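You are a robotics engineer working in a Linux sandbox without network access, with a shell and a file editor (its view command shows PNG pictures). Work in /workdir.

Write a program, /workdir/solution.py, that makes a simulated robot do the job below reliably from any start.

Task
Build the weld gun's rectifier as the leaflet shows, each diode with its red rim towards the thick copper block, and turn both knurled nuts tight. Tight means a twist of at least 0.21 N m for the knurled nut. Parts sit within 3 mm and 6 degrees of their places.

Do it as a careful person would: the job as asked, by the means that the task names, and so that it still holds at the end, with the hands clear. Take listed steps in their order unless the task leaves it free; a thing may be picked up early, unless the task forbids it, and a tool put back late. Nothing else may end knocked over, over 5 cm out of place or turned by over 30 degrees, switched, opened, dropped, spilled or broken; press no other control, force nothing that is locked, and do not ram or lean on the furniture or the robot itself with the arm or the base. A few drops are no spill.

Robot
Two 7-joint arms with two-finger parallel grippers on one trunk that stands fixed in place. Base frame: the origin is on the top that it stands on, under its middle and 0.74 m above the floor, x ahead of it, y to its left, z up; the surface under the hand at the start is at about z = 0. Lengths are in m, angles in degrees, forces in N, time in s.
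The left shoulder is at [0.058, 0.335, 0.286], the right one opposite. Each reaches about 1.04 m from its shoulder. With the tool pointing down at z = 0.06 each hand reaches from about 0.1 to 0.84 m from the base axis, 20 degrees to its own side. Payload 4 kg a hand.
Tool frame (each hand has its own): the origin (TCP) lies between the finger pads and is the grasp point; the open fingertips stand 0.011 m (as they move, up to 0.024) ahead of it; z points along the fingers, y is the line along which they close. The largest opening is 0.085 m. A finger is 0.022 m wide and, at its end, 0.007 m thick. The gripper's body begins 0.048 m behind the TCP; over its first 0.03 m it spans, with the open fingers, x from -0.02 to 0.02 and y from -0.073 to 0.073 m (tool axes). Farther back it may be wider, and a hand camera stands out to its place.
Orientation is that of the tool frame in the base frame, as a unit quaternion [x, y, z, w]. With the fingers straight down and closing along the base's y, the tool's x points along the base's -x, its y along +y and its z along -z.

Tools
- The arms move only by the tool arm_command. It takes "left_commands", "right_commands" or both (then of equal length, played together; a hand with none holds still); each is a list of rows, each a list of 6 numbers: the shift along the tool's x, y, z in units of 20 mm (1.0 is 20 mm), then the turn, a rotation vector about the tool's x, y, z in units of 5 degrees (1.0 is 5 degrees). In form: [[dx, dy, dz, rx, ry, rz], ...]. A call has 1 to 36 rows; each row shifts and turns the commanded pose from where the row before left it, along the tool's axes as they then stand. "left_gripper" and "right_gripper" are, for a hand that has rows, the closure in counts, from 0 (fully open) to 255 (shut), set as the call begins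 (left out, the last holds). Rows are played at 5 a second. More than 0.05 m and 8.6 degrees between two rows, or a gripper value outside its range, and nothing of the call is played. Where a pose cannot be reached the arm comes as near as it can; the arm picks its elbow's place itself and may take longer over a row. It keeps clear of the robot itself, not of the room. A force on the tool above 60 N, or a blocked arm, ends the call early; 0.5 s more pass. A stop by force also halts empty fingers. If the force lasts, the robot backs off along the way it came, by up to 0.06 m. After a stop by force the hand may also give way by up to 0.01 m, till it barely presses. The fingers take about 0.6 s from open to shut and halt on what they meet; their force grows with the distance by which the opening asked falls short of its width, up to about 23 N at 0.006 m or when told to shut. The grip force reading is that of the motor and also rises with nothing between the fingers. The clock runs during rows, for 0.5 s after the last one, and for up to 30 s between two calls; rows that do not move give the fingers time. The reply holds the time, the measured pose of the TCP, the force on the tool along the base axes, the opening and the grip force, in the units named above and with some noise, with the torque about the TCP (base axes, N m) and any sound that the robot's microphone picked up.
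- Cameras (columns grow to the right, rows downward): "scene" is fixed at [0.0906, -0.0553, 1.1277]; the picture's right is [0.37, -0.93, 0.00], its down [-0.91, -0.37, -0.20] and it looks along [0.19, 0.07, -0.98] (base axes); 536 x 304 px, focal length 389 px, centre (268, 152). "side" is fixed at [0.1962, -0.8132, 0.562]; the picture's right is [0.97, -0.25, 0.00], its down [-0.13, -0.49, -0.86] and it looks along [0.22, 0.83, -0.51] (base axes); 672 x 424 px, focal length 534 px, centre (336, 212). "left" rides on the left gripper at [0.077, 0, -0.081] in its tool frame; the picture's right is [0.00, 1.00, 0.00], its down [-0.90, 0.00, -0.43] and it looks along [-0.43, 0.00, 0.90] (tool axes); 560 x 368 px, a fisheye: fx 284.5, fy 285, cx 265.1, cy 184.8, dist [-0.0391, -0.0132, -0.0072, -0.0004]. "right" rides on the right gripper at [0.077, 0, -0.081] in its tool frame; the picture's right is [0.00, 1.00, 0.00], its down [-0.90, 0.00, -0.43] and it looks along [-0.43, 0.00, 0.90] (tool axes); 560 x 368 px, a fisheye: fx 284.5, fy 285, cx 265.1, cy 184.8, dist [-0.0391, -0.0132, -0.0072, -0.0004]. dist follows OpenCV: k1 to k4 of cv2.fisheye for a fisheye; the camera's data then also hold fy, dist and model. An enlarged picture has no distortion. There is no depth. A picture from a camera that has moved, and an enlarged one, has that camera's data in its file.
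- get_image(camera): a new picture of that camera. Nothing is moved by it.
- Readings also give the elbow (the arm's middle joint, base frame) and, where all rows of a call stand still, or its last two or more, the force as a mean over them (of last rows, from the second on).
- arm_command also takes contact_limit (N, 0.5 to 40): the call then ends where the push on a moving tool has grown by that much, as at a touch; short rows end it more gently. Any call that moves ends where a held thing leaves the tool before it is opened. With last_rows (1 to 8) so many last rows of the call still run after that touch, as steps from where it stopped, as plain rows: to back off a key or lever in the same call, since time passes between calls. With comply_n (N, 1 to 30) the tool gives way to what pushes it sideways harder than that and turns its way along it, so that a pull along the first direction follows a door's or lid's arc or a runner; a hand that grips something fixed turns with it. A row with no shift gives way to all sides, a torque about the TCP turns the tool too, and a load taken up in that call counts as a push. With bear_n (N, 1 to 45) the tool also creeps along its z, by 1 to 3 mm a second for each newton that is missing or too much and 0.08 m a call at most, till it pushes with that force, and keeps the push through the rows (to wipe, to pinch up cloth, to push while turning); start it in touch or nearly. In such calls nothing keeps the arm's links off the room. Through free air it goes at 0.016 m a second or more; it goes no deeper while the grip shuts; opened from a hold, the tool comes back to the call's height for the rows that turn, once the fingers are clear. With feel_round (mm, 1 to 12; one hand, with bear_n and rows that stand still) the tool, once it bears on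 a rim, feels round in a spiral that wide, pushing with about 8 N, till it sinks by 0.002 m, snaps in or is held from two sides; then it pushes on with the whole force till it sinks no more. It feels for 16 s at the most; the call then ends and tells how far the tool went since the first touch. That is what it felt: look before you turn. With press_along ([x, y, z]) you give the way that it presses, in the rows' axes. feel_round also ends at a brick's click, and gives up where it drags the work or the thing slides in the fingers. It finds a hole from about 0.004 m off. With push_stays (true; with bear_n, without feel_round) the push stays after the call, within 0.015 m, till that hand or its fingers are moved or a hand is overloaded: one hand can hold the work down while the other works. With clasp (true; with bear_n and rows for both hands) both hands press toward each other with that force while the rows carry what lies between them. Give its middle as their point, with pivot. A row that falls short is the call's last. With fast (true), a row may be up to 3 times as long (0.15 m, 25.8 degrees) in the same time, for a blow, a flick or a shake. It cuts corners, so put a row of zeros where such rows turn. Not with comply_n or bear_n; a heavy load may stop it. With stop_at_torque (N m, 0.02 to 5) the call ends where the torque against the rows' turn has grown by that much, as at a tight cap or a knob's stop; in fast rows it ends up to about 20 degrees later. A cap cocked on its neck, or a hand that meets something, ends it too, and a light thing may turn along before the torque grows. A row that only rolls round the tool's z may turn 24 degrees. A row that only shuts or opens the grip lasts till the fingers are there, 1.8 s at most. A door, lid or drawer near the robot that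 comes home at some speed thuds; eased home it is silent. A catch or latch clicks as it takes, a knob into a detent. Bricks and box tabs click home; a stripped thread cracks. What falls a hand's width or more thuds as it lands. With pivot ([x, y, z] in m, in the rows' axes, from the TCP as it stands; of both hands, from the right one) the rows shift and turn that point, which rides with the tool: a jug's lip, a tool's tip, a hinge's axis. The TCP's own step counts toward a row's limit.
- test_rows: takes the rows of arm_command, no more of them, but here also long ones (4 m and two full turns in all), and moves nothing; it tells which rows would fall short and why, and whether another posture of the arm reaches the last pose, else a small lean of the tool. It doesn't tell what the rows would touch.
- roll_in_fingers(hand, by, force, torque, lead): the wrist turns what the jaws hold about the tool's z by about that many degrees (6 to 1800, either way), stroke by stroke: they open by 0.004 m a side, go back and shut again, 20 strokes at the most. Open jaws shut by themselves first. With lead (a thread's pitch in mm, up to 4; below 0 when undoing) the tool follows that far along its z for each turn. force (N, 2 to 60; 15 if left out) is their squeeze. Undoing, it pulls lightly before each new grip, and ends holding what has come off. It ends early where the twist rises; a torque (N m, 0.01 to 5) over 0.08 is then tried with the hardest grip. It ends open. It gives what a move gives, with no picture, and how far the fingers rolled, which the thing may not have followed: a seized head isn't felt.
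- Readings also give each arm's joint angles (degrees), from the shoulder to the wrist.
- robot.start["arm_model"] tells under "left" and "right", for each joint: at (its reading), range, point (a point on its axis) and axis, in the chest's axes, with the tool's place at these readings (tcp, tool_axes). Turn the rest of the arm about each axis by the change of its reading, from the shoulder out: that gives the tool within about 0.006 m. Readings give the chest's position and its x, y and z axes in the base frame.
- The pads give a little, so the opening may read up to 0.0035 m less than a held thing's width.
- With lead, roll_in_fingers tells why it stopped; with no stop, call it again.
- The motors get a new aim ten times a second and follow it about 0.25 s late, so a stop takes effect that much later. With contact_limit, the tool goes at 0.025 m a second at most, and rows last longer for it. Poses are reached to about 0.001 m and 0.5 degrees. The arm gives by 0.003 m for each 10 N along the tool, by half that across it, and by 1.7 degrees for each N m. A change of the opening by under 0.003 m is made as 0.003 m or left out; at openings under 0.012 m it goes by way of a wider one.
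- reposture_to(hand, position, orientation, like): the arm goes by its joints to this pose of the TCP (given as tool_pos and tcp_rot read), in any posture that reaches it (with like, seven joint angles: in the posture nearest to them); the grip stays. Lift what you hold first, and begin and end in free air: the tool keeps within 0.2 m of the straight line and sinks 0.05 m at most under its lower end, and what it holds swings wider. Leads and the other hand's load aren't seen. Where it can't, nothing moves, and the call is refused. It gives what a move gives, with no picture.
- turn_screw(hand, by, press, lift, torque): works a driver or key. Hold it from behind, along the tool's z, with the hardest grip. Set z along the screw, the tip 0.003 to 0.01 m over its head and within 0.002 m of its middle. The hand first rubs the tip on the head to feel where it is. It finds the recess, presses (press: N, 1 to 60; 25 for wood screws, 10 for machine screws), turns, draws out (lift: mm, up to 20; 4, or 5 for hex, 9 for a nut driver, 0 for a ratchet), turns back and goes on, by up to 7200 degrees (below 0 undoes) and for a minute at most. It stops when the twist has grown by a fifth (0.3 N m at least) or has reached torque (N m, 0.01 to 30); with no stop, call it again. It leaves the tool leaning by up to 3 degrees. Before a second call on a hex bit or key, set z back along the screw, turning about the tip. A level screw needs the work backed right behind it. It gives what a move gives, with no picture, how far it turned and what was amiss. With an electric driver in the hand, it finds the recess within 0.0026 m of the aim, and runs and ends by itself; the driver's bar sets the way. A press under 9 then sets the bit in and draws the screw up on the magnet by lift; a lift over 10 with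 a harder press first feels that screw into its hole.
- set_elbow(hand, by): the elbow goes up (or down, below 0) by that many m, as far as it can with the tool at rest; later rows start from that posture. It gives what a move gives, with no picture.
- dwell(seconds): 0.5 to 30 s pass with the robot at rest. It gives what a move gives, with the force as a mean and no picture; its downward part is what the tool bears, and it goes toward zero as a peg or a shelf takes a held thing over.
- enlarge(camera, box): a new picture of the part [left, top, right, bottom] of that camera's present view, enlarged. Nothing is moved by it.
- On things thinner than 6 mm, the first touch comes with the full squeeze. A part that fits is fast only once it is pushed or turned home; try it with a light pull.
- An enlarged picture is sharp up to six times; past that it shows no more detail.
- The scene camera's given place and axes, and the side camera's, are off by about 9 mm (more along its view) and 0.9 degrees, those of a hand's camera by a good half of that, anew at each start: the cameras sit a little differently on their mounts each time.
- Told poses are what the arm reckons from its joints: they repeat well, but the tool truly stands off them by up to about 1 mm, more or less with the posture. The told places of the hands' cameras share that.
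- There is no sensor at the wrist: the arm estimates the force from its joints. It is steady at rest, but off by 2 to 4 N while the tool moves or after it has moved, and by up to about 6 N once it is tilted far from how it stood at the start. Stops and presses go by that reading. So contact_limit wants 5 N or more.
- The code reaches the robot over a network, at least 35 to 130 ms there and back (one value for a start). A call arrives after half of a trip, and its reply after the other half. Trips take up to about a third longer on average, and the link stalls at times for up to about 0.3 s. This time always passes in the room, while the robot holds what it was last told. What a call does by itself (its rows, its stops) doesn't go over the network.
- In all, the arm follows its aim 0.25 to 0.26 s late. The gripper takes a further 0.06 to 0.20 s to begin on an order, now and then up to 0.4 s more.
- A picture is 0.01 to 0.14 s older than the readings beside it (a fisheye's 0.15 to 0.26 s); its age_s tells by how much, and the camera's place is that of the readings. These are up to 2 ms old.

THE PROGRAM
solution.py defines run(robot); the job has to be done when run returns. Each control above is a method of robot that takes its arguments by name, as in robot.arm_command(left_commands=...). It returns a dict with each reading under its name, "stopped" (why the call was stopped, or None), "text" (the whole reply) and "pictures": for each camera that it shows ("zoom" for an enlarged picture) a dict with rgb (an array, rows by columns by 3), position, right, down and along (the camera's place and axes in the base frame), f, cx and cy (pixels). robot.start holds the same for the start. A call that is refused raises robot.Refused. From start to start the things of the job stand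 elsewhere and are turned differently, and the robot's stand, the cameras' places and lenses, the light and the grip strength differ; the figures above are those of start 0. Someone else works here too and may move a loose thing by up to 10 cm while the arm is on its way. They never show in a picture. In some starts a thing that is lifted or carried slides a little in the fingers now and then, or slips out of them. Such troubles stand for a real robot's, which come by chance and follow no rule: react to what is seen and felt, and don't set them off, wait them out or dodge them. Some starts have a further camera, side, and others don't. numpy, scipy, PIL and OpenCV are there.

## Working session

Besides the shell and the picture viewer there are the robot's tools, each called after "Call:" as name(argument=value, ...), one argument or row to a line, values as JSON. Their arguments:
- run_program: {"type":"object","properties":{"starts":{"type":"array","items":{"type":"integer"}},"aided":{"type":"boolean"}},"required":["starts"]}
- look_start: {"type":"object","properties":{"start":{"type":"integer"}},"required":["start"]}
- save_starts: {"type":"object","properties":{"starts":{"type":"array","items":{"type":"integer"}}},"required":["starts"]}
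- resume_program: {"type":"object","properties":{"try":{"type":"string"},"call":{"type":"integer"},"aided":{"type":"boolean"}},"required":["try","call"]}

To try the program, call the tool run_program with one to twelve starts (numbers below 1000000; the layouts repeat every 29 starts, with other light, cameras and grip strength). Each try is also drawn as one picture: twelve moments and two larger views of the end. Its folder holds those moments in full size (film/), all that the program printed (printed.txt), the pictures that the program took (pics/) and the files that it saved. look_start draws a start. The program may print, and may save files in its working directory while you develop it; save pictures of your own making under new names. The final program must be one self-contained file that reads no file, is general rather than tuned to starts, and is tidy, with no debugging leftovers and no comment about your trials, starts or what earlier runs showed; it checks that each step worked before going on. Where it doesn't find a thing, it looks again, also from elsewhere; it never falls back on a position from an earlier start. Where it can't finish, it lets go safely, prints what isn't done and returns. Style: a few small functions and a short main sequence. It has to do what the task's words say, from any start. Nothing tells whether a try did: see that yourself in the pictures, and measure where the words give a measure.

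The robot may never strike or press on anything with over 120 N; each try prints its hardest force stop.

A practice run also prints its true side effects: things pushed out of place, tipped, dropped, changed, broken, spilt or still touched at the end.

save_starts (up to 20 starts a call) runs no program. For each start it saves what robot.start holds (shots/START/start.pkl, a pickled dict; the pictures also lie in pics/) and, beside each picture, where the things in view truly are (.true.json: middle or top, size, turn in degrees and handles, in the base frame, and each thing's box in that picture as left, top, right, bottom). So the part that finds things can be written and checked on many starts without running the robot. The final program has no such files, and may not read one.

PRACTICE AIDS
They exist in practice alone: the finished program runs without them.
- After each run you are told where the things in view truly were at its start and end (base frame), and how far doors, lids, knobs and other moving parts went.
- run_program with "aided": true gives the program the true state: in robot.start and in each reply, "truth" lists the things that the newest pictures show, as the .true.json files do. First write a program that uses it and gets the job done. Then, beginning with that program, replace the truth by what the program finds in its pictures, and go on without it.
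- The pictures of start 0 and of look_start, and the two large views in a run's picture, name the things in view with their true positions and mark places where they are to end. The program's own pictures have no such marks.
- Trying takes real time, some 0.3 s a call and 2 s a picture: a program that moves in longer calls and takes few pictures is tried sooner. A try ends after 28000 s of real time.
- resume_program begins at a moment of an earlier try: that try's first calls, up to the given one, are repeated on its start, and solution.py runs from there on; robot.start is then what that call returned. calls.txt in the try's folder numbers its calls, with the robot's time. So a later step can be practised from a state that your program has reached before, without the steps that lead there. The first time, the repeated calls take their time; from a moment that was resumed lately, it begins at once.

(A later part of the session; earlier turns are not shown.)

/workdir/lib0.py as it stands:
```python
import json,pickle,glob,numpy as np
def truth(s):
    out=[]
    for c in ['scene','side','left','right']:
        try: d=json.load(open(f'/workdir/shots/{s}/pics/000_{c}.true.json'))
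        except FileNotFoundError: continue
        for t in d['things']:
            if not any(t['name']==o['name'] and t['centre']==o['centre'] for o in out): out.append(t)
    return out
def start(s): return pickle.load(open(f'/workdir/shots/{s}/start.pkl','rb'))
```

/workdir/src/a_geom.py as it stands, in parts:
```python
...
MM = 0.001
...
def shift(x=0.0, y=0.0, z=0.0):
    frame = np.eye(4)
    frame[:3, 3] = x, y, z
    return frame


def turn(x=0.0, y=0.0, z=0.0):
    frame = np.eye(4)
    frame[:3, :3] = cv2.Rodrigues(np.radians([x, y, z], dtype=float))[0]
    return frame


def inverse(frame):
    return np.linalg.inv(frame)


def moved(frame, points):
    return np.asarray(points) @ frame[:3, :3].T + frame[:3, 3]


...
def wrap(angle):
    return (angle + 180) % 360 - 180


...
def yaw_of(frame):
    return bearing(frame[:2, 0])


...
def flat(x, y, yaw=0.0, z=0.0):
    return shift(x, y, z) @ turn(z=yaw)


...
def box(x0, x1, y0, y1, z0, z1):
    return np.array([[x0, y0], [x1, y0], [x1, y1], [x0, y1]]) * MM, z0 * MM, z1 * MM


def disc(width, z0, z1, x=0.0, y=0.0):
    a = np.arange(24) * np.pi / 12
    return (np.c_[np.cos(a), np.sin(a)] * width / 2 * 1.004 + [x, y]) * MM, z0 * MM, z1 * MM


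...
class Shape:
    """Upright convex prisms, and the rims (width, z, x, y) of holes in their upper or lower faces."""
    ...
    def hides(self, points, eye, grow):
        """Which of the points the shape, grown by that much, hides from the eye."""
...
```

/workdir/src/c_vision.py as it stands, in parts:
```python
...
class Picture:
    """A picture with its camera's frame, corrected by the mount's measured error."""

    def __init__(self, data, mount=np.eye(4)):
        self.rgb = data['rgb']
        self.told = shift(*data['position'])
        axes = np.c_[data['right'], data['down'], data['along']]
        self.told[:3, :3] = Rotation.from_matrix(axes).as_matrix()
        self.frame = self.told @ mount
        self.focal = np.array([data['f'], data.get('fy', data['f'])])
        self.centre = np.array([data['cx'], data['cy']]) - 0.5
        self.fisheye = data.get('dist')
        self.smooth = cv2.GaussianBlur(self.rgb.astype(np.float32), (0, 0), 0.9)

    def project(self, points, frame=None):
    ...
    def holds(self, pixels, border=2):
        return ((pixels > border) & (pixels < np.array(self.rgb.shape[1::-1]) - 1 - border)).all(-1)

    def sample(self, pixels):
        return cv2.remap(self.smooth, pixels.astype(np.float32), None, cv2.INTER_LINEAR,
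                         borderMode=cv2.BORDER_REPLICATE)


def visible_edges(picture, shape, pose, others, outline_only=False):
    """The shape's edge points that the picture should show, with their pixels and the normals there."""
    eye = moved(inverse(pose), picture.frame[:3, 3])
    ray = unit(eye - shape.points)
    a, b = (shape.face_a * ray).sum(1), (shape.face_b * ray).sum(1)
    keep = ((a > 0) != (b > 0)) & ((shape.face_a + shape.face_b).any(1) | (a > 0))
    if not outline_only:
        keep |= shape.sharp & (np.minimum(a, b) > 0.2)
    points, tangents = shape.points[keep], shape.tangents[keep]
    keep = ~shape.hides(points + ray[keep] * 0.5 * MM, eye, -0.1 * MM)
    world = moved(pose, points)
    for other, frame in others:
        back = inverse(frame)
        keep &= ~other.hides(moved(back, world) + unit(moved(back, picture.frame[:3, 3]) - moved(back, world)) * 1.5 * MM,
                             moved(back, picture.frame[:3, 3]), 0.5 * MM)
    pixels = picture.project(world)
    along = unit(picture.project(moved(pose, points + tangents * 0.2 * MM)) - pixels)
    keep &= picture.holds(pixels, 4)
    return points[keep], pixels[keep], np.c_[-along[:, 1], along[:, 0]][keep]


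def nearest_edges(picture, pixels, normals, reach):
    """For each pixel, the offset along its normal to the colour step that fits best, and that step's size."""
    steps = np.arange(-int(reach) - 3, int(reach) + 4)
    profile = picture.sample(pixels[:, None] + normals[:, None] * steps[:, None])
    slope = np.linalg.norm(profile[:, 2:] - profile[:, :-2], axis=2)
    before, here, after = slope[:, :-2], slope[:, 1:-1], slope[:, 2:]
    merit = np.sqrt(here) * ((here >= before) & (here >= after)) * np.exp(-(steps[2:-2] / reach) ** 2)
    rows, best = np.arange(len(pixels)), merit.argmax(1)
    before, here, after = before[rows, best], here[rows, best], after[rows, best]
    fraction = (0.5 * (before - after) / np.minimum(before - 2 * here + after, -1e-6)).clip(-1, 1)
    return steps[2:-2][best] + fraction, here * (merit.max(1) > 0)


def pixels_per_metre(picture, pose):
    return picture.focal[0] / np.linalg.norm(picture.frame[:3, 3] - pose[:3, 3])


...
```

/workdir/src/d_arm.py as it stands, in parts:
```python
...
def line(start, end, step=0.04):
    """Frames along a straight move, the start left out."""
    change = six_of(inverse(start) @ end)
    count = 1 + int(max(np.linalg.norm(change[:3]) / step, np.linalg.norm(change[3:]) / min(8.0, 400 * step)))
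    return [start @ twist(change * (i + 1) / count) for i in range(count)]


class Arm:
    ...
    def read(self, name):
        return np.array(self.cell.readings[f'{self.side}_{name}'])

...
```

View /workdir/tmp/m.png

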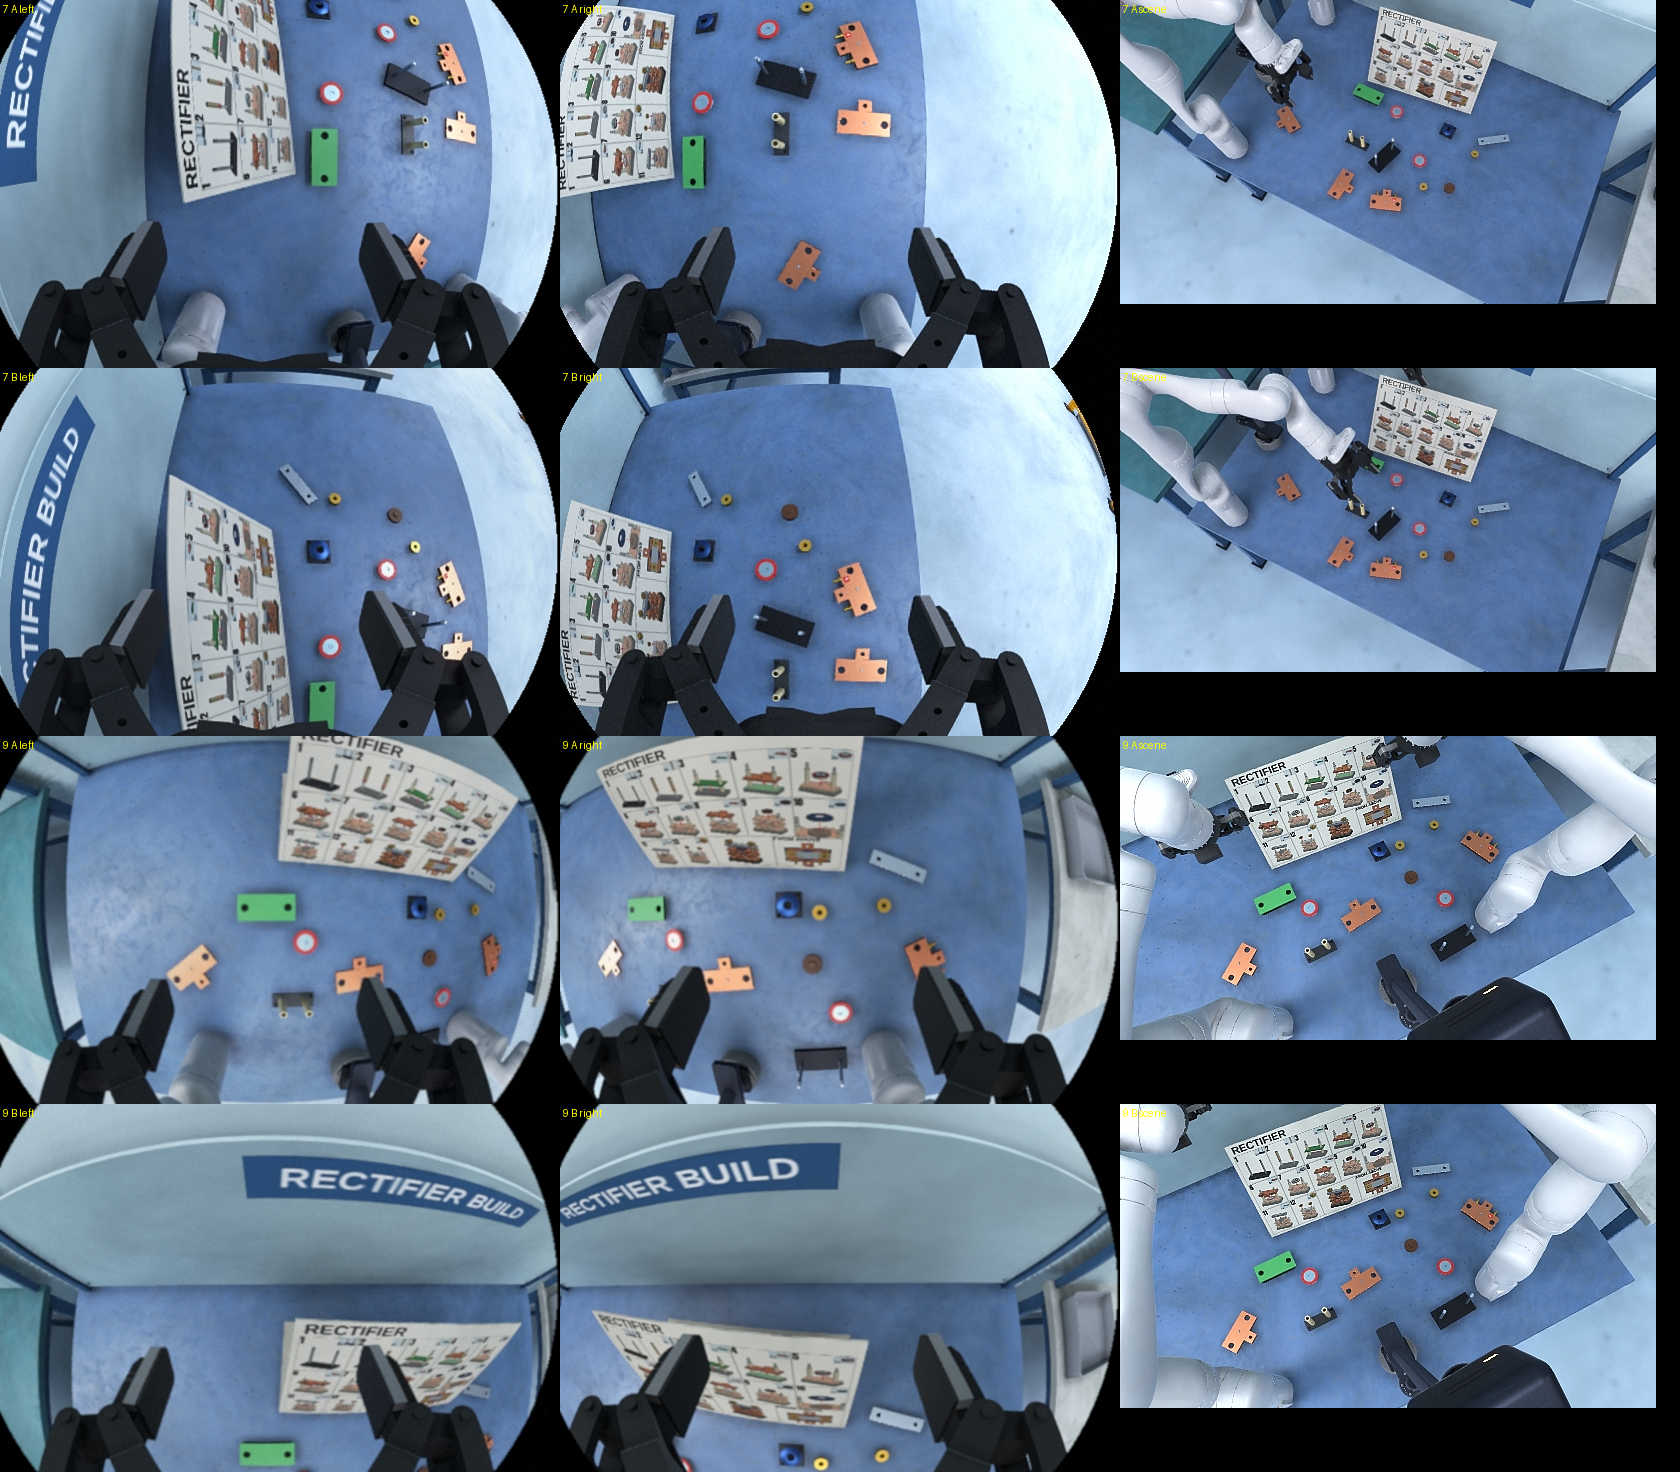

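```bash
cd /workdir; cat > stats.py <<'E'
exec(open('src/a_geom.py').read()); exec(open('src/c_vision.py').read())
from lib0 import *
np.set_printoptions(precision=2,suppress=True,linewidth=200)
def ring(r,z,n=8,x=0,y=0): a=np.arange(n)*2*np.pi/n; return np.c_[x+r*np.cos(a),y+r*np.sin(a),np.full(n,z)]
def pts(xs,ys,z): return np.array([[x,y,z] for x in xs for y in ys],float)
SP={'tie plate':{'black':pts([-25,0,25],[-15,15],12)},'insulating board':{'green':pts([-20,0,20],[-12,12],18)},
'thin copper plate':{'copper':pts([-20,20],[-5,5],8)},'thick copper block':{'copper':pts([-12,12],[-5,5],12)},
'welding diode':{'red':ring(20.3,13),'dwhite':ring(10,14)},'thrust puck':{'brown':ring(13,10)},'disc spring':{'blue':ring(15,19),'stand':pts([-21,21],[-21,21],6)},
'steel yoke':{'steel':pts([-25,0,25],[-4,4],12)},'knurled nut':{'brass':ring(9.5,17)},'insulating sleeve':{'cream':pts([0],[0],40)},'leaflet':{}}
out={}
def feat(c): c=np.log(np.asarray(c,float)+8); return np.stack([c.mean(-1),c[...,0]-c[...,1],c[...,2]-c[...,1]],-1)
import glob
data=[]
for s in range(49):
    S=start(s)
    for cam in('scene','left','right'): data.append((s,cam,S['pictures'][cam]))
for f in glob.glob('runs/008_start*/log.pkl'):
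    s=int(f.split('start')[1].split('/')[0])
    for t,c,p in pickle.load(open(f,'rb')): data.append((s,c,p))
tabs=[]
for s,cam,d in data:
    p=Picture(d); T=truth(s)
    g=np.array([[x,y,0] for x in np.arange(.1,.7,.02) for y in np.arange(-.3,.3,.02)]); px=p.project(g); px=px[p.holds(px)]
    if len(px)<50: continue
    f=feat(p.sample(px[None])[0]); k=(f[:,2]-f[:,1]>.35)&(f[:,0]>3.7)
    if k.sum()<30: continue
    tab=np.median(f[k],0); tabs.append(tab); out.setdefault('table',[]).extend(f[k][::10]-tab)
    for t in T:
        for name,P in SP[t['name']].items():
            pose=flat(*t['centre'][:2],t['yaw']); W=moved(pose,P*MM); px=p.project(W)
            if not p.holds(px,10).all() or pixels_per_metre(p,pose)<(300 if name in('black','green','copper','steel','brown') else 450): continue
            # best small offset: most uniform and most unlike the table
            o=np.mgrid[-.016:.0161:.002,-.016:.0161:.002].reshape(2,-1).T; o=np.c_[o,0*o[:,0]]
            F=feat(p.sample(p.project(W[None]+o[:,None])))-tab
            sh={'black':lambda F:-F[...,0],'green':lambda F:-F[...,1]-F[...,2],'copper':lambda F:F[...,1]-F[...,2],'red':lambda F:F[...,1],'brown':lambda F:F[...,1]-F[...,2],'brass':lambda F:-F[...,2],'cream':lambda F:-F[...,2],'steel':lambda F:F[...,0]}
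            if name in sh: i=np.argmax(sh[name](F).mean(1))
            elif name=='blue': i=np.argmax(F[...,2].mean(1)-F[...,1].mean(1))
            out.setdefault(name,[]).extend(F[i])
print('table abs',np.percentile(tabs,[0,5,50,95,100],axis=0).T)
col=dict(table=(0,128,255),black=(0,0,0),green=(0,200,0),copper=(255,140,40),red=(255,0,0),dwhite=(200,200,200),brown=(110,50,10),blue=(0,0,200),stand=(90,90,90),steel=(200,0,200),brass=(200,200,0),cream=(0,200,200))
im=np.full((600,1600,3),255,np.uint8)
for n,v in out.items():
    v=np.array(v); print(n,len(v)); print(np.percentile(v,[3,15,50,85,97],axis=0).T)
    for L,a,b in v:
        cv2.circle(im,(int(300+a*250),int(150-b*250)),1,col[n],-1); cv2.circle(im,(int(1200+(a-b)*150),int(250-L*180)),1,col[n],-1)
for g in np.arange(-1.5,2,.5):
    cv2.line(im,(int(300+g*250),0),(int(300+g*250),600),(220,220,220)); cv2.line(im,(0,int(150-g*250)),(800,int(150-g*250)),(220,220,220)); cv2.line(im,(820,int(250-g*180)),(1600,int(250-g*180)),(220,220,220)); cv2.line(im,(int(1200+g*150),0),(int(1200+g*150),600),(220,220,220))
cv2.imwrite('tmp/m.png',im[...,::-1])
E
python3 stats.py
```

```text
table abs [[ 4.3   4.59  4.84  5.12  5.3 ]
 [-0.37 -0.34 -0.27 -0.18 -0.17]
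 [ 0.19  0.2   0.26  0.34  0.37]]
table 7603
[[-0.43 -0.14 -0.    0.1   0.19]
 [-0.06 -0.02 -0.    0.03  0.07]
 [-0.07 -0.02 -0.    0.02  0.04]]
black 576
[[-1.72 -1.27 -1.11 -0.77 -0.46]
 [ 0.01  0.11  0.17  0.2   0.22]
 [-0.2  -0.15 -0.13 -0.08  0.03]]
green 768
[[-1.13 -0.13  0.    0.16  0.36]
 [-0.53 -0.47 -0.41 -0.24 -0.09]
 [-0.84 -0.79 -0.72 -0.59 -0.49]]
copper 1124
[[-2.72 -0.2   0.03  0.41  0.67]
 [ 0.23  0.35  0.66  0.72  0.97]
 [-0.58 -0.56 -0.52 -0.35 -0.23]]
brown 712
[[-0.73 -0.62 -0.5  -0.34 -0.18]
 [ 0.28  0.4   0.52  0.57  0.61]
 [-0.53 -0.48 -0.41 -0.31 -0.18]]
steel 624
[[-1.07  0.18  0.32  0.48  0.67]
 [ 0.08  0.1   0.15  0.19  0.23]
 [-0.25 -0.2  -0.17 -0.15 -0.12]]
blue 848
[[-0.99 -0.81 -0.64 -0.16  0.15]
 [-0.31 -0.28 -0.24 -0.19 -0.14]
 [ 0.15  0.25  0.3   0.33  0.36]]
stand 424
[[-1.25 -1.06 -0.83 -0.55 -0.29]
 [-0.13 -0.01  0.12  0.18  0.21]
 [-0.18 -0.14 -0.07  0.07  0.21]]
cream 89
[[-2.95 -2.49 -0.46 -0.01  0.29]
 [ 0.17  0.2   0.28  0.34  0.36]
 [-0.65 -0.57 -0.48 -0.39 -0.27]]
brass 880
[[-0.8  -0.44 -0.06  0.12  0.4 ]
 [ 0.22  0.32  0.39  0.43  0.45]
 [-1.05 -1.01 -0.91 -0.75 -0.31]]
red 720
[[-0.95 -0.31 -0.18  0.06  0.33]
 [ 0.21  0.65  1.05  1.29  1.41]
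 [-0.28 -0.25 -0.21 -0.16 -0.12]]
dwhite 760
[[-1.27  0.17  0.32  0.51  0.76]
 [-0.01  0.04  0.11  0.22  0.36]
 [-0.28 -0.23 -0.18 -0.16 -0.14]]
```

View /workdir/tmp/m.png

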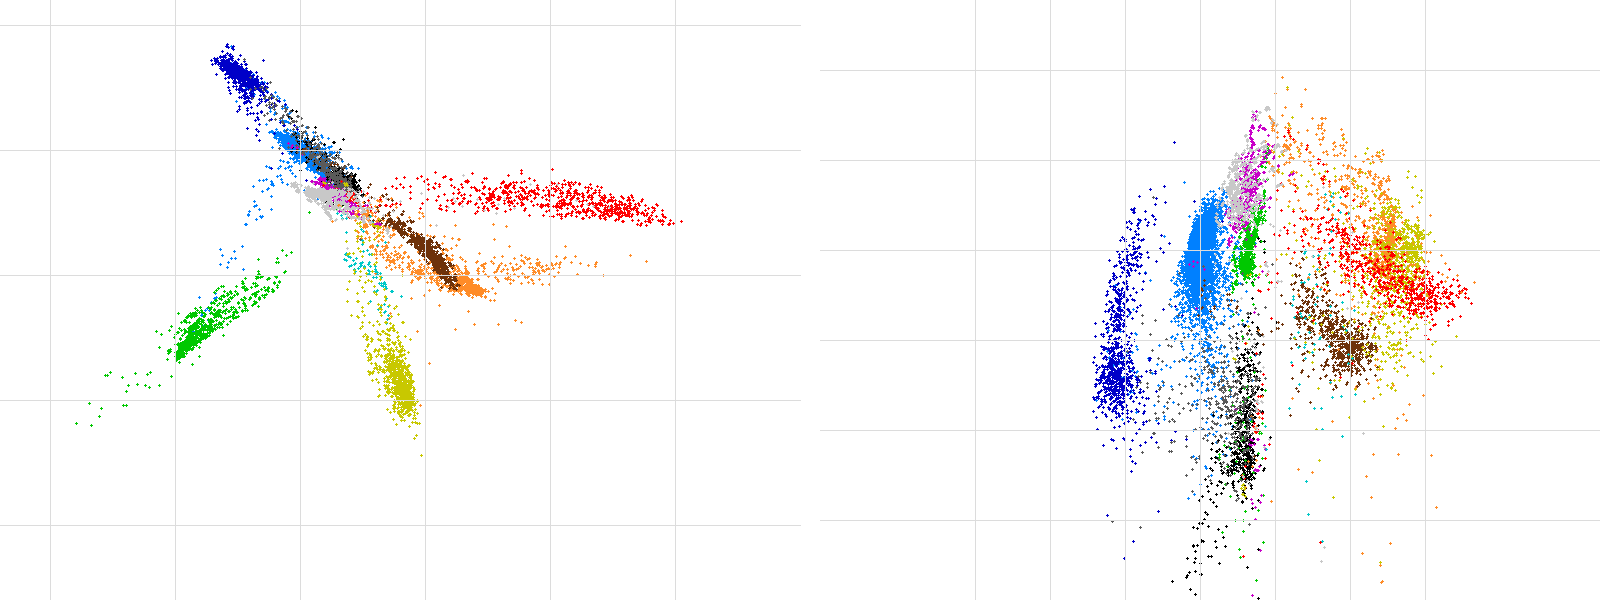

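```bash
cd /workdir; cat > src/b_parts.py <<'E'


# ---------------------------------------------------------------- the parts (sizes in mm)

# Ranges of brightness, redness and blueness, each as a log ratio to the bench's own blue.
COLOURS = {
    'bench': [(-0.9, 0.3, -0.1, 0.07, -0.08, 0.1)],
    'black': [(-9, -0.45, 0.06, 0.33, -0.3, -0.03)],
    'green': [(-0.7, 9, -9, -0.03, -9, -0.38)],
    'copper': [(-0.3, 9, 0.45, 0.95, -0.72, -0.33), (0.35, 9, 0.23, 0.7, -0.65, -0.21)],
    'brown': [(-1.0, -0.12, 0.32, 0.72, -0.6, -0.25)],
    'pale': [(0.16, 9, 0.03, 0.36, -0.38, -0.1)],
    'blue': [(-9, 9, -9, -0.1, 0.13, 9)],
    'cream': [(-0.8, 9, 0.16, 0.42, -0.75, -0.32)],
    'brass': [(-1.0, 9, 0.22, 0.58, -9, -0.62), (0.3, 9, 0.2, 0.5, -9, -0.42)],
    'red': [(-0.8, 9, 0.55, 9, -0.36, 0.0)],
}


def ring(width, z):
    a = np.arange(16) * np.pi / 8
    return np.c_[np.cos(a) * width / 2, np.sin(a) * width / 2, np.full(16, z)] * MM


def dots(xs, ys, zs):
    return np.array([[x, y, z] for x in xs for y in ys for z in zs]) * MM


def border(x, y, z):
    return np.vstack([dots(np.linspace(-x, x, 8), (-y, y), [z]), dots((-x, x), np.linspace(-y, y, 6)[1:-1], [z])])


@dataclass(frozen=True, eq=False)
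class Kind:
    name: str
    count: int
    shape: Shape
    marks: tuple        # (colour, points, whether they have it); the first two find the part in a coarse picture
    width: float        # between the fingers, which close along the part's y
    tips: float = 2.0   # height of the fingertips over the part's underside
    grip_y: float = 0.0
    period: int = 0     # the turn after which it looks the same; 0 for round parts


def copper(name, count, thick, nozzles):
    prisms = [box(-54, 54, -24, 24, 0, thick), box(-14, 14, 24, 48, 0, thick), disc(6, thick, thick + 4)]
    prisms += [box(x - 3.5, x + 3.5, 24, 42, 3, 9) for x in (-30, 30) if nozzles]
    shape = Shape(prisms, [(16, thick, 42), (16, thick, -42), (9.3, thick, 0, 36)])
    marks = (('copper', border(50, 20, thick), True), ('copper', border(60, 30, thick / 2), False),
             ('copper', dots((-10, 10), (29, 36, 43), [thick]), True),
             ('brass', dots((-30, 30), (30, 34, 38), [6]), nozzles))
    return Kind(name, count, shape, marks, width=72, grip_y=12, period=360)


STUD_X, STUD_TOP = 42, 111
BASE = Kind('tie plate', 1,
            Shape([box(-58, 58, -28, 28, 0, 12)] + [disc(8, 12, STUD_TOP - 1, x) for x in (-STUD_X, STUD_X)]),
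            (('black', border(53, 23, 12), True), ('black', border(65, 35, 6), False)), width=56, period=180)
SLEEVE = Kind('sleeve', 2, Shape([disc(14, 0, 75)], [(9, 75)], [(9, 0)]),
              (('cream', dots([0], [0], range(8, 70, 6)), True), ('cream', ring(30, 75), False),
               ('cream', ring(11.5, 75), True)), width=14, tips=45)
BOARD = Kind('insulating board', 1, Shape([box(-56, 56, -26, 26, 0, 4)], [(16, 4, 42), (16, 4, -42)]),
             (('green', border(52, 22, 4), True), ('green', border(62, 32, 2), False)), width=52, tips=-1, period=180)
PLATE = copper('thin copper plate', 2, 8, nozzles=False)
BLOCK = copper('thick copper block', 1, 12, nozzles=True)
DIODE = Kind('diode', 2, Shape([disc(45, 0, 9.5), disc(48, 9.5, 13), disc(33.3, 13, 14)], [(9, 14)]),
             (('red', ring(41, 13), True), ('red', ring(60, 8), False), ('pale', ring(20, 14), True)), width=48)
PUCK = Kind('thrust puck', 1, Shape([disc(40, 0, 10), disc(15, 10, 14)]),
            (('brown', ring(32, 10), True), ('brown', ring(54, 5), False), ('brown', ring(8, 14), True)), width=40)
SPRING = Kind('disc spring', 1, Shape([disc(44, 0, 2.5), disc(17, 2.5, 6)]),
              (('blue', ring(32, 4), True), ('blue', ring(54, 0), False)), width=44, tips=-2)
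YOKE = Kind('yoke', 1, Shape([box(-58, 58, -14, 14, 0, 12)], [(10, 12, 42), (10, 12, -42)]),
            (('pale', border(54, 10, 12), True), ('pale', border(65, 21, 6), False)), width=28, period=180)
NUT = Kind('knurled nut', 2, Shape([disc(17, 0, 6), disc(28, 6, 17)], [(10.3, 17)]),
           (('brass', ring(20, 17), True), ('brass', ring(42, 10), False)), width=28, tips=4)
KINDS = (BASE, BLOCK, PLATE, BOARD, DIODE, YOKE, PUCK, SPRING, NUT, SLEEVE)

# What the sleeves, the board and the spring are laid out on: its height and its shape.
STANDS = {SLEEVE: (6, Shape([disc(50, 0, 9), disc(8, 9, 40)])),
          BOARD: (14, Shape([box(-50, 50, -20, 20, 0, 14)])),
          SPRING: (14, Shape([disc(74, 0, 10), disc(40, 10, 14)]))}

# The leaflet's frame lies under the middle of its lower edge, with x pointing behind it.
LEAFLET = Shape([(np.array([[0, 0], [195, 0], [147, 268]]) * MM, -212 * MM, 212 * MM)])
LEAFLET_UPRIGHT = turn(x=90)
WALL = Shape([box(0, 100, -1000, 1000, 0, 520)])


@dataclass(eq=False)
class Part:
    kind: Kind
    pose: np.ndarray
    score: float = 0.0
    built_in: bool = False

    @property
    def shape(self):
        return self.kind.shape
E
python3 - <<'E'
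s=open('/workdir/src/c_vision.py').read()
s=s.replace('''    def __init__(self, data, mount=np.eye(4)):
        self.rgb = data['rgb']
''','''    def __init__(self, data, mount=np.eye(4), bench=None):
        self.rgb, self.bench = data['rgb'], bench
''')
s=s.replace('''                         borderMode=cv2.BORDER_REPLICATE)
''','''                         borderMode=cv2.BORDER_REPLICATE)

    def tones(self, points):
        """Brightness, redness and blueness at a table of points, and which of them are in the picture."""
        pixels = self.project(points)
        red, green, blue = np.moveaxis(np.log(self.sample(pixels) + 8), -1, 0)
        return np.stack([(red + green + blue) / 3, red - green, blue - green], -1), self.holds(pixels, 0)

    def likeness(self, colour, points):
        tones, inside = self.tones(points)
        tones, soft = tones - self.bench, np.array([0.16, 0.08, 0.08])
        within = [np.minimum(tones - ends[::2], ends[1::2] - tones) / soft + 0.8 for ends in COLOURS[colour]]
        return np.min(within, axis=-1).max(0).clip(0, 1) * inside


def bench_grid(z, pitch):
    x, y = np.mgrid[-0.12:1.2:pitch, -0.75:0.75:pitch]
    return np.stack([x, y, np.full_like(x, z)], -1)


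def bench_tone(picture):
    tones, inside = picture.tones(bench_grid(0, 0.015))
    blue = inside & (tones[..., 0] > 3.9) & (tones[..., 2] > 0.14) & (tones[..., 1] < -0.1)
    return np.median(tones[blue], axis=0) if blue.sum() > 30 else None


def resemblance(picture, marks, pose, offsets=np.zeros((1, 3))):
    """How well the colours fit the marks, from 0 to 1, for each offset of the pose."""
    score = 1.0
    for colour, points, has in marks:
        share = picture.likeness(colour, moved(pose, points) + offsets[:, None]).mean(1)
        score = score * (share if has else 1 - share)
    return score


def scan(picture, marks, pose, span, turns):
    """Slides and turns the marks about the pose to where their colours fit best."""
    offsets = np.mgrid[-span:span:15j, -span:span:15j, 0:1].reshape(3, -1).T
    scores = np.array([resemblance(picture, marks, pose @ turn(z=angle), offsets) for angle in turns])
    near_best = scores >= 0.97 * scores.max()
    i = near_best.sum(1).argmax()
    return shift(*offsets[near_best[i]].mean(0)) @ pose @ turn(z=turns[i]), scores.max()
''')
open('/workdir/src/c_vision.py','w').write(s)
E
cat > src/f_find.py <<'E'


# ---------------------------------------------------------------- finding things

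def hidden(picture, points, screens, grow=0.0):
    eye, covered = picture.frame[:3, 3], np.zeros(len(points), bool)
    for shape, frame in screens:
        covered |= shape.hides(moved(inverse(frame), points), moved(inverse(frame), eye), grow)
    return covered


def all_turns(kind, step=9):
    return np.arange(0, max(kind.period, 1), step)


def candidates(picture, kind, z, screens):
    """Rough poses at which a coarse picture may show a part of that kind, the likeliest first."""
    colour, points, _ = kind.marks[0]
    pitch = 4 * MM
    grid = bench_grid(z + points[:, 2].mean(), pitch)
    size = max(np.linalg.norm(points[:, :2], axis=1).mean() * 0.6, 5 * MM)
    amount = cv2.GaussianBlur(picture.likeness(colour, grid).astype(np.float32), (0, 0), size / pitch)
    peaks = grid[(amount > 0.15) & (amount == cv2.dilate(amount, np.ones((7, 7))))]
    around = ring(2 * kind.shape.radius / MM + 30, 0)
    peaks = peaks[~hidden(picture, peaks, screens, 5 * MM)]
    peaks = [p for p in peaks if picture.likeness('bench', (p + around)[None]).mean() > 0.3]
    found = [scan(picture, kind.marks[:3], flat(*p[:2], z=z), 10 * MM + size / 2, all_turns(kind)) for p in peaks]
    return [pose for pose, score in sorted(found, key=lambda f: -f[1]) if score > 0.15][:kind.count + 4]


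def leaflet_fit(pictures, screens, pose):
    """Agreement of the pictures with paper on the leaflet's face and none around it."""
    up = np.array([147, 0, 266]) * MM
    face = np.array([up * s + [0, y * MM, 0] for s in (0.03, 0.3, 0.6, 0.95) for y in np.linspace(-202, 202, 9)])
    around = np.array([up * s + [0, y * MM, 0] for s in (0.05, 0.3, 0.6, 0.95) for y in (-222, 222)]
                      + [[-12 * MM, y * MM, 0] for y in np.linspace(-200, 200, 9)])
    total = 0.0
    for picture in pictures:
        for points, sign in ((face, 1), (around, -1)):
            world = np.einsum('nij,pj->npi', pose[:, :3, :3], points) + pose[:, None, :3, 3]
            pixels = picture.project(world)
            paper = cv2.remap(picture.paper, pixels.astype(np.float32), None, cv2.INTER_LINEAR)
            total = total + sign * paper.mean(1)
    return total
E
cat > dtest.py <<'E'
import glob,sys,time
for f in sorted(glob.glob('/workdir/src/[a-f]_*.py')): exec(open(f).read())
from lib0 import *
np.set_printoptions(precision=3,suppress=True,linewidth=200)
NAME={'tie plate':BASE,'insulating sleeve':SLEEVE,'insulating board':BOARD,'thin copper plate':PLATE,'welding diode':DIODE,'thick copper block':BLOCK,'thrust puck':PUCK,'disc spring':SPRING,'steel yoke':YOKE,'knurled nut':NUT}
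def leaflet_true(T):
    t=[t for t in T if t['name']=='leaflet'][0]
    return flat(*t['centre'][:2],t['yaw']+90)@shift(-.097)
if __name__=='__main__':
  for f in sorted(glob.glob('runs/008_start*/log.pkl')):
    s=int(f.split('start')[1].split('/')[0]); T=truth(s); lf=leaflet_true(T); seen={}
    for tag,c,d in pickle.load(open(f,'rb')):
        if tag=='B' and c=='scene': continue
        p=Picture(d); p.bench=bench_tone(p); t0=time.time(); fp=[]
        if p.bench is None: print('no bench'); continue
        for k in KINDS:
            for pose in candidates(p,k,STANDS.get(k,[0])[0]*MM,[(LEAFLET,lf@LEAFLET_UPRIGHT)]):
                ds=[(np.linalg.norm(moved(pose,k.shape.middle)[:2]-t['centre'][:2]),i) for i,t in enumerate(T) if NAME.get(t['name']) is k]
                if min(ds)[0]<.035: seen.setdefault(min(ds)[1],[]).append((tag+c[0],round(min(ds)[0]*1000),round(wrap((yaw_of(pose)-T[min(ds)[1]]['yaw'])*2)/2) if k.period else ''))
                else: fp.append(k.name.split()[-1])
        print(s,tag,c,p.bench,'%.1fs'%(time.time()-t0),'false',fp)
    for i,t in enumerate(T):
        if t['name']!='leaflet': print('    ',t['name'],seen.get(i))
E
python3 dtest.py
```

```text
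0 A left [ 4.969 -0.262  0.255] 1.7s false ['plate', 'block', 'block', 'plate', 'yoke', 'yoke', 'yoke', 'yoke', 'puck', 'puck', 'spring', 'spring', 'spring', 'spring', 'nut', 'nut', 'sleeve', 'sleeve', 'sleeve', 'sleeve']
0 A right [ 4.954 -0.19   0.232] 1.6s false ['plate', 'block', 'block', 'plate', 'yoke', 'yoke', 'yoke', 'yoke', 'spring', 'spring', 'spring', 'spring', 'nut', 'nut', 'nut', 'sleeve', 'sleeve', 'sleeve', 'sleeve']
0 A scene [ 4.772 -0.267  0.276] 1.9s false ['plate', 'plate', 'plate', 'plate', 'block', 'block', 'block', 'block', 'plate', 'plate', 'plate', 'plate', 'plate', 'board', 'yoke', 'yoke', 'yoke', 'yoke', 'yoke', 'puck', 'puck', 'puck', 'puck', 'puck', 'spring', 'nut', 'nut', 'nut', 'nut', 'sleeve', 'sleeve', 'sleeve', 'sleeve']
0 B left [ 4.866 -0.275  0.261] 1.1s false ['plate', 'block', 'yoke', 'yoke', 'yoke', 'spring', 'spring', 'spring', 'spring', 'spring', 'sleeve', 'sleeve', 'sleeve']
0 B right [ 4.76  -0.206  0.251] 1.0s false ['block', 'block', 'yoke', 'yoke', 'yoke', 'yoke', 'spring', 'spring', 'spring', 'spring', 'sleeve', 'sleeve', 'sleeve', 'sleeve', 'sleeve']
     tie plate [('Al', 7, 1), ('As', 34, 1)]
     insulating sleeve [('Al', 11, ''), ('Ar', 15, ''), ('As', 24, ''), ('As', 28, '')]
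     insulating sleeve [('Al', 10, ''), ('Ar', 9, '')]
     insulating board [('Al', 8, 0), ('Ar', 6, 0), ('Bl', 7, 0)]
     thin copper plate [('Al', 4, 0), ('Ar', 7, 0), ('Bl', 21, -27), ('Br', 7, 0)]
     welding diode [('Al', 7, ''), ('Ar', 6, ''), ('As', 34, '')]
     thick copper block [('Al', 4, -4), ('Ar', 7, -4), ('As', 34, -4)]
     welding diode [('Ar', 5, ''), ('As', 32, '')]
     thin copper plate [('Al', 10, -2), ('Ar', 7, -2), ('Br', 29, -65)]
     thrust puck [('Al', 4, ''), ('Ar', 6, ''), ('Bl', 4, ''), ('Br', 5, '')]
     disc spring [('Al', 7, ''), ('Ar', 5, ''), ('Br', 5, '')]
     steel yoke [('Al', 9, 0), ('Ar', 4, 0), ('Bl', 6, 0), ('Br', 3, 0)]
     knurled nut [('Al', 4, ''), ('Ar', 5, ''), ('Br', 4, '')]
     knurled nut [('Al', 3, ''), ('Ar', 5, ''), ('As', 33, '')]
14 A left [ 4.699 -0.214  0.198] 1.9s false ['plate', 'plate', 'block', 'block', 'plate', 'plate', 'board', 'yoke', 'yoke', 'puck', 'nut', 'nut', 'nut', 'sleeve', 'sleeve', 'sleeve', 'sleeve', 'sleeve']
14 A right [ 4.749 -0.171  0.202] 1.6s false ['plate', 'plate', 'block', 'plate', 'board', 'yoke', 'yoke', 'yoke', 'yoke', 'puck', 'sleeve', 'sleeve', 'sleeve', 'sleeve']
14 A scene [ 4.797 -0.184  0.211] 1.5s false ['plate', 'plate', 'plate', 'plate', 'plate', 'block', 'block', 'block', 'plate', 'plate', 'plate', 'board', 'diode', 'diode', 'yoke', 'yoke', 'puck', 'puck', 'spring', 'nut', 'nut', 'nut', 'nut', 'nut', 'sleeve', 'sleeve', 'sleeve', 'sleeve', 'sleeve']
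14 B left [ 4.734 -0.222  0.203] 1.7s false ['plate', 'block', 'block', 'yoke', 'yoke', 'yoke', 'puck', 'puck', 'puck', 'puck', 'nut', 'nut', 'sleeve', 'sleeve', 'sleeve', 'sleeve']
14 B right [ 4.818 -0.185  0.212] 2.0s false ['plate', 'block', 'block', 'yoke', 'yoke', 'yoke', 'yoke', 'puck', 'puck', 'puck', 'sleeve', 'sleeve', 'sleeve', 'sleeve']
     tie plate [('Al', 3, 4), ('Ar', 1, 4), ('Bl', 8, 4)]
     insulating sleeve [('Ar', 12, ''), ('Bl', 11, ''), ('Br', 7, '')]
     insulating sleeve [('Al', 16, ''), ('Ar', 8, ''), ('As', 25, ''), ('Bl', 9, ''), ('Br', 6, '')]
     insulating board [('Bl', 7, 0), ('Br', 3, 0)]
     thin copper plate [('Al', 33, 77), ('Ar', 6, -4), ('Bl', 7, -4), ('Br', 8, -4)]
     welding diode [('Al', 2, ''), ('Ar', 4, ''), ('Bl', 7, ''), ('Br', 3, '')]
     thick copper block [('Al', 8, 0), ('Ar', 7, 0)]
     welding diode [('Al', 9, ''), ('Ar', 0, '')]
     thin copper plate [('Bl', 7, -2), ('Br', 3, -2)]
     thrust puck [('Al', 2, ''), ('Ar', 4, ''), ('Bl', 6, ''), ('Br', 1, '')]
     disc spring [('Al', 5, ''), ('Ar', 3, ''), ('Br', 1, '')]
     steel yoke [('Al', 4, 2), ('Ar', 7, 2), ('Br', 5, 2)]
     knurled nut [('Al', 7, ''), ('Ar', 5, '')]
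     knurled nut [('Al', 5, ''), ('Ar', 3, ''), ('Bl', 9, '')]
26 A left [ 4.863 -0.288  0.252] 1.4s false ['plate', 'block', 'block', 'plate', 'yoke', 'yoke', 'yoke', 'yoke', 'puck', 'spring', 'spring', 'nut', 'sleeve', 'sleeve', 'sleeve', 'sleeve']
26 A right [ 4.947 -0.235  0.214] 1.8s false ['plate', 'block', 'block', 'block', 'plate', 'plate', 'yoke', 'yoke', 'yoke', 'yoke', 'spring', 'spring', 'spring', 'nut', 'nut', 'nut', 'nut', 'sleeve', 'sleeve', 'sleeve', 'sleeve', 'sleeve']
26 A scene [ 4.691 -0.355  0.287] 1.3s false ['plate', 'plate', 'plate', 'plate', 'block', 'block', 'block', 'plate', 'plate', 'plate', 'board', 'yoke', 'puck', 'spring', 'nut', 'sleeve', 'sleeve', 'sleeve', 'sleeve']
26 B left [ 4.648 -0.295  0.252] 1.7s false ['plate', 'plate', 'block', 'yoke', 'yoke', 'yoke', 'spring', 'spring', 'spring', 'spring', 'nut', 'nut', 'nut', 'sleeve', 'sleeve']
26 B right [ 4.727 -0.245  0.219] 0.6s false ['plate', 'plate', 'plate', 'yoke', 'yoke', 'spring', 'spring', 'spring', 'spring', 'sleeve', 'sleeve']
     tie plate [('Al', 7, -3), ('Ar', 17, -3), ('As', 20, 6)]
     insulating sleeve [('Al', 8, ''), ('As', 19, '')]
     insulating sleeve [('Al', 11, ''), ('Ar', 25, ''), ('As', 17, '')]
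     insulating board [('Al', 8, 0), ('Ar', 20, 0), ('Bl', 8, 0)]
     thin copper plate [('Al', 7, -1), ('Ar', 18, -1), ('As', 20, -1), ('Bl', 9, -1)]
     welding diode [('Ar', 22, '')]
     thick copper block [('Al', 12, 1), ('Ar', 16, 1), ('As', 19, 1)]
     welding diode [('Al', 16, ''), ('As', 21, '')]
     thin copper plate [('Al', 9, -4), ('Ar', 15, -4)]
     thrust puck [('Al', 10, ''), ('Ar', 19, ''), ('As', 19, '')]
     disc spring [('Al', 10, ''), ('Ar', 14, ''), ('As', 22, ''), ('Bl', 14, ''), ('Br', 15, '')]
     steel yoke [('Al', 9, -3), ('Ar', 16, 24), ('As', 21, -3), ('Bl', 8, -3)]
     knurled nut [('Al', 16, ''), ('Ar', 16, ''), ('As', 22, ''), ('Br', 14, '')]
     knurled nut [('Al', 17, ''), ('Ar', 16, ''), ('As', 23, '')]
47 A left [ 4.758 -0.106  0.155] 1.7s false ['plate', 'block', 'plate', 'yoke', 'yoke', 'yoke', 'yoke', 'puck', 'puck', 'puck', 'nut', 'sleeve', 'sleeve', 'sleeve', 'sleeve']
47 A right [ 4.912 -0.173  0.198] 0.8s false ['plate', 'plate', 'yoke', 'yoke', 'yoke', 'spring', 'nut', 'nut', 'nut', 'sleeve', 'sleeve', 'sleeve', 'sleeve', 'sleeve']
47 A scene [ 4.515 -0.272  0.257] 1.3s false ['plate', 'plate', 'plate', 'plate', 'block', 'plate', 'yoke', 'yoke', 'yoke', 'yoke', 'puck', 'puck', 'puck', 'sleeve', 'sleeve', 'sleeve', 'sleeve']
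47 B left [ 4.664 -0.266  0.218] 4.3s false ['block', 'block', 'block', 'block', 'block', 'plate', 'plate', 'plate', 'plate', 'plate', 'plate', 'yoke', 'yoke', 'yoke', 'yoke', 'yoke', 'sleeve', 'sleeve']
47 B right [ 4.728 -0.186  0.201] 1.3s false ['yoke', 'yoke', 'spring', 'spring', 'sleeve', 'sleeve', 'sleeve']
     tie plate [('Al', 8, 1), ('Ar', 6, 1), ('As', 19, 1)]
     insulating sleeve [('Al', 6, ''), ('Ar', 9, ''), ('As', 18, '')]
     insulating sleeve [('Al', 5, ''), ('As', 18, '')]
     insulating board [('Al', 6, 0), ('Ar', 8, 0)]
     thin copper plate [('As', 22, 0)]
     welding diode [('Ar', 14, ''), ('As', 17, '')]
     thick copper block [('Al', 13, 1), ('Ar', 10, 1), ('As', 24, 1)]
     welding diode [('Ar', 11, ''), ('As', 20, '')]
     thin copper plate [('Al', 23, -85)]
     thrust puck [('Al', 7, ''), ('Ar', 7, ''), ('As', 19, '')]
     disc spring [('Al', 7, ''), ('Ar', 3, ''), ('As', 22, ''), ('Br', 11, '')]
     steel yoke [('Al', 10, 3), ('Ar', 13, 3), ('As', 21, 3)]
     knurled nut [('As', 22, '')]
     knurled nut [('Al', 6, ''), ('Ar', 4, ''), ('As', 21, ''), ('Br', 11, '')]
7 A left [ 4.849 -0.241  0.296] 2.3s false ['plate', 'block', 'block', 'plate', 'yoke', 'yoke', 'yoke', 'yoke', 'yoke', 'nut', 'nut', 'nut', 'sleeve', 'sleeve', 'sleeve', 'sleeve']
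7 A right [ 4.855 -0.307  0.338] 2.0s false ['plate', 'plate', 'block', 'block', 'plate', 'puck', 'puck', 'puck', 'nut', 'nut', 'nut', 'nut', 'sleeve', 'sleeve', 'sleeve', 'sleeve']
7 A scene [ 4.808 -0.284  0.33 ] 2.1s false ['plate', 'plate', 'plate', 'plate', 'block', 'block', 'block', 'block', 'plate', 'plate', 'plate', 'yoke', 'puck', 'puck', 'puck', 'spring', 'nut', 'nut', 'sleeve', 'sleeve', 'sleeve', 'sleeve']
7 B left [ 4.873 -0.252  0.304] 2.0s false ['block', 'plate', 'yoke', 'yoke', 'yoke', 'yoke', 'sleeve', 'sleeve', 'sleeve', 'sleeve']
7 B right [ 4.814 -0.316  0.342] 1.8s false ['plate', 'plate', 'block', 'plate', 'nut', 'nut', 'nut', 'nut', 'sleeve', 'sleeve', 'sleeve', 'sleeve']
     tie plate [('Al', 7, 0), ('Ar', 4, 0), ('As', 12, 0), ('Br', 6, 0)]
     insulating sleeve [('Al', 11, ''), ('Ar', 6, ''), ('As', 19, ''), ('Br', 17, '')]
     insulating sleeve [('Al', 10, ''), ('Ar', 9, ''), ('As', 18, ''), ('Br', 14, '')]
     insulating board [('Al', 9, 0), ('Ar', 4, 0), ('As', 11, 0), ('Bl', 10, 0)]
     thin copper plate [('Al', 5, 3), ('Ar', 6, 3), ('As', 11, 3), ('Bl', 6, 3), ('Br', 12, 3)]
     welding diode [('Al', 8, ''), ('Ar', 3, ''), ('As', 11, ''), ('Bl', 8, '')]
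     thick copper block [('Al', 5, -2), ('Ar', 9, -2), ('As', 11, -2), ('Bl', 5, -2), ('Br', 9, -2)]
     welding diode [('Al', 6, ''), ('Ar', 7, ''), ('As', 12, ''), ('Bl', 9, ''), ('Br', 4, '')]
     thin copper plate [('Al', 11, -5), ('Ar', 9, 4), ('As', 8, 4)]
     thrust puck [('As', 13, ''), ('Bl', 7, ''), ('Br', 1, '')]
     disc spring [('Al', 5, ''), ('Ar', 9, ''), ('As', 13, ''), ('Bl', 9, ''), ('Br', 4, '')]
     steel yoke [('As', 14, 2), ('Bl', 9, 2), ('Br', 3, 2)]
     knurled nut [('Al', 5, ''), ('Ar', 13, ''), ('As', 12, ''), ('Bl', 7, ''), ('Br', 3, '')]
     knurled nut [('As', 14, ''), ('Bl', 7, ''), ('Br', 2, '')]
9 A left [ 4.887 -0.247  0.263] 1.4s false ['plate', 'plate', 'block', 'block', 'plate', 'yoke', 'yoke', 'yoke', 'yoke', 'yoke', 'spring', 'spring', 'spring', 'spring', 'nut', 'sleeve', 'sleeve', 'sleeve', 'sleeve']
9 A right [ 4.907 -0.215  0.245] 1.7s false ['plate', 'block', 'block', 'plate', 'yoke', 'yoke', 'yoke', 'yoke', 'puck', 'spring', 'spring', 'spring', 'spring', 'sleeve', 'sleeve', 'sleeve', 'sleeve', 'sleeve', 'sleeve']
9 A scene [ 4.854 -0.302  0.308] 1.9s false ['plate', 'plate', 'plate', 'plate', 'block', 'block', 'block', 'block', 'plate', 'plate', 'plate', 'plate', 'yoke', 'yoke', 'yoke', 'yoke', 'puck', 'puck', 'puck', 'spring', 'nut', 'nut', 'nut', 'nut', 'sleeve', 'sleeve', 'sleeve', 'sleeve']
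9 B left [ 4.771 -0.26   0.276] 1.2s false ['plate', 'plate', 'yoke', 'yoke', 'yoke', 'yoke', 'puck', 'spring', 'spring', 'spring', 'spring', 'spring']
9 B right [ 4.725 -0.236  0.261] 0.9s false ['yoke', 'yoke', 'spring', 'spring', 'spring', 'spring', 'sleeve', 'sleeve', 'sleeve', 'sleeve']
     tie plate [('Ar', 3, -3), ('As', 21, -3)]
     insulating sleeve [('Al', 7, ''), ('As', 29, '')]
     insulating sleeve [('Al', 6, ''), ('As', 28, '')]
     insulating board [('Al', 3, 0), ('Ar', 8, 0), ('As', 24, 0), ('Bl', 6, 0)]
     thin copper plate [('Al', 4, 2), ('Ar', 7, 2), ('As', 22, 2)]
     welding diode [('Al', 2, ''), ('Ar', 7, ''), ('As', 21, '')]
     thick copper block [('Al', 9, 21), ('Ar', 4, 3), ('As', 20, 3)]
     welding diode [('Al', 5, ''), ('Ar', 2, ''), ('As', 21, '')]
     thin copper plate [('Al', 5, -2), ('Ar', 14, -2), ('As', 22, -2)]
     thrust puck [('Al', 3, ''), ('Ar', 6, ''), ('As', 21, '')]
     disc spring [('Al', 2, ''), ('Ar', 8, ''), ('As', 21, ''), ('Br', 6, '')]
     steel yoke [('Ar', 8, 2), ('As', 21, 2), ('Br', 4, 2)]
     knurled nut [('Al', 2, ''), ('Ar', 6, ''), ('As', 21, ''), ('Br', 5, '')]
     knurled nut [('Al', 3, ''), ('Ar', 7, ''), ('As', 19, ''), ('Br', 4, '')]
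```

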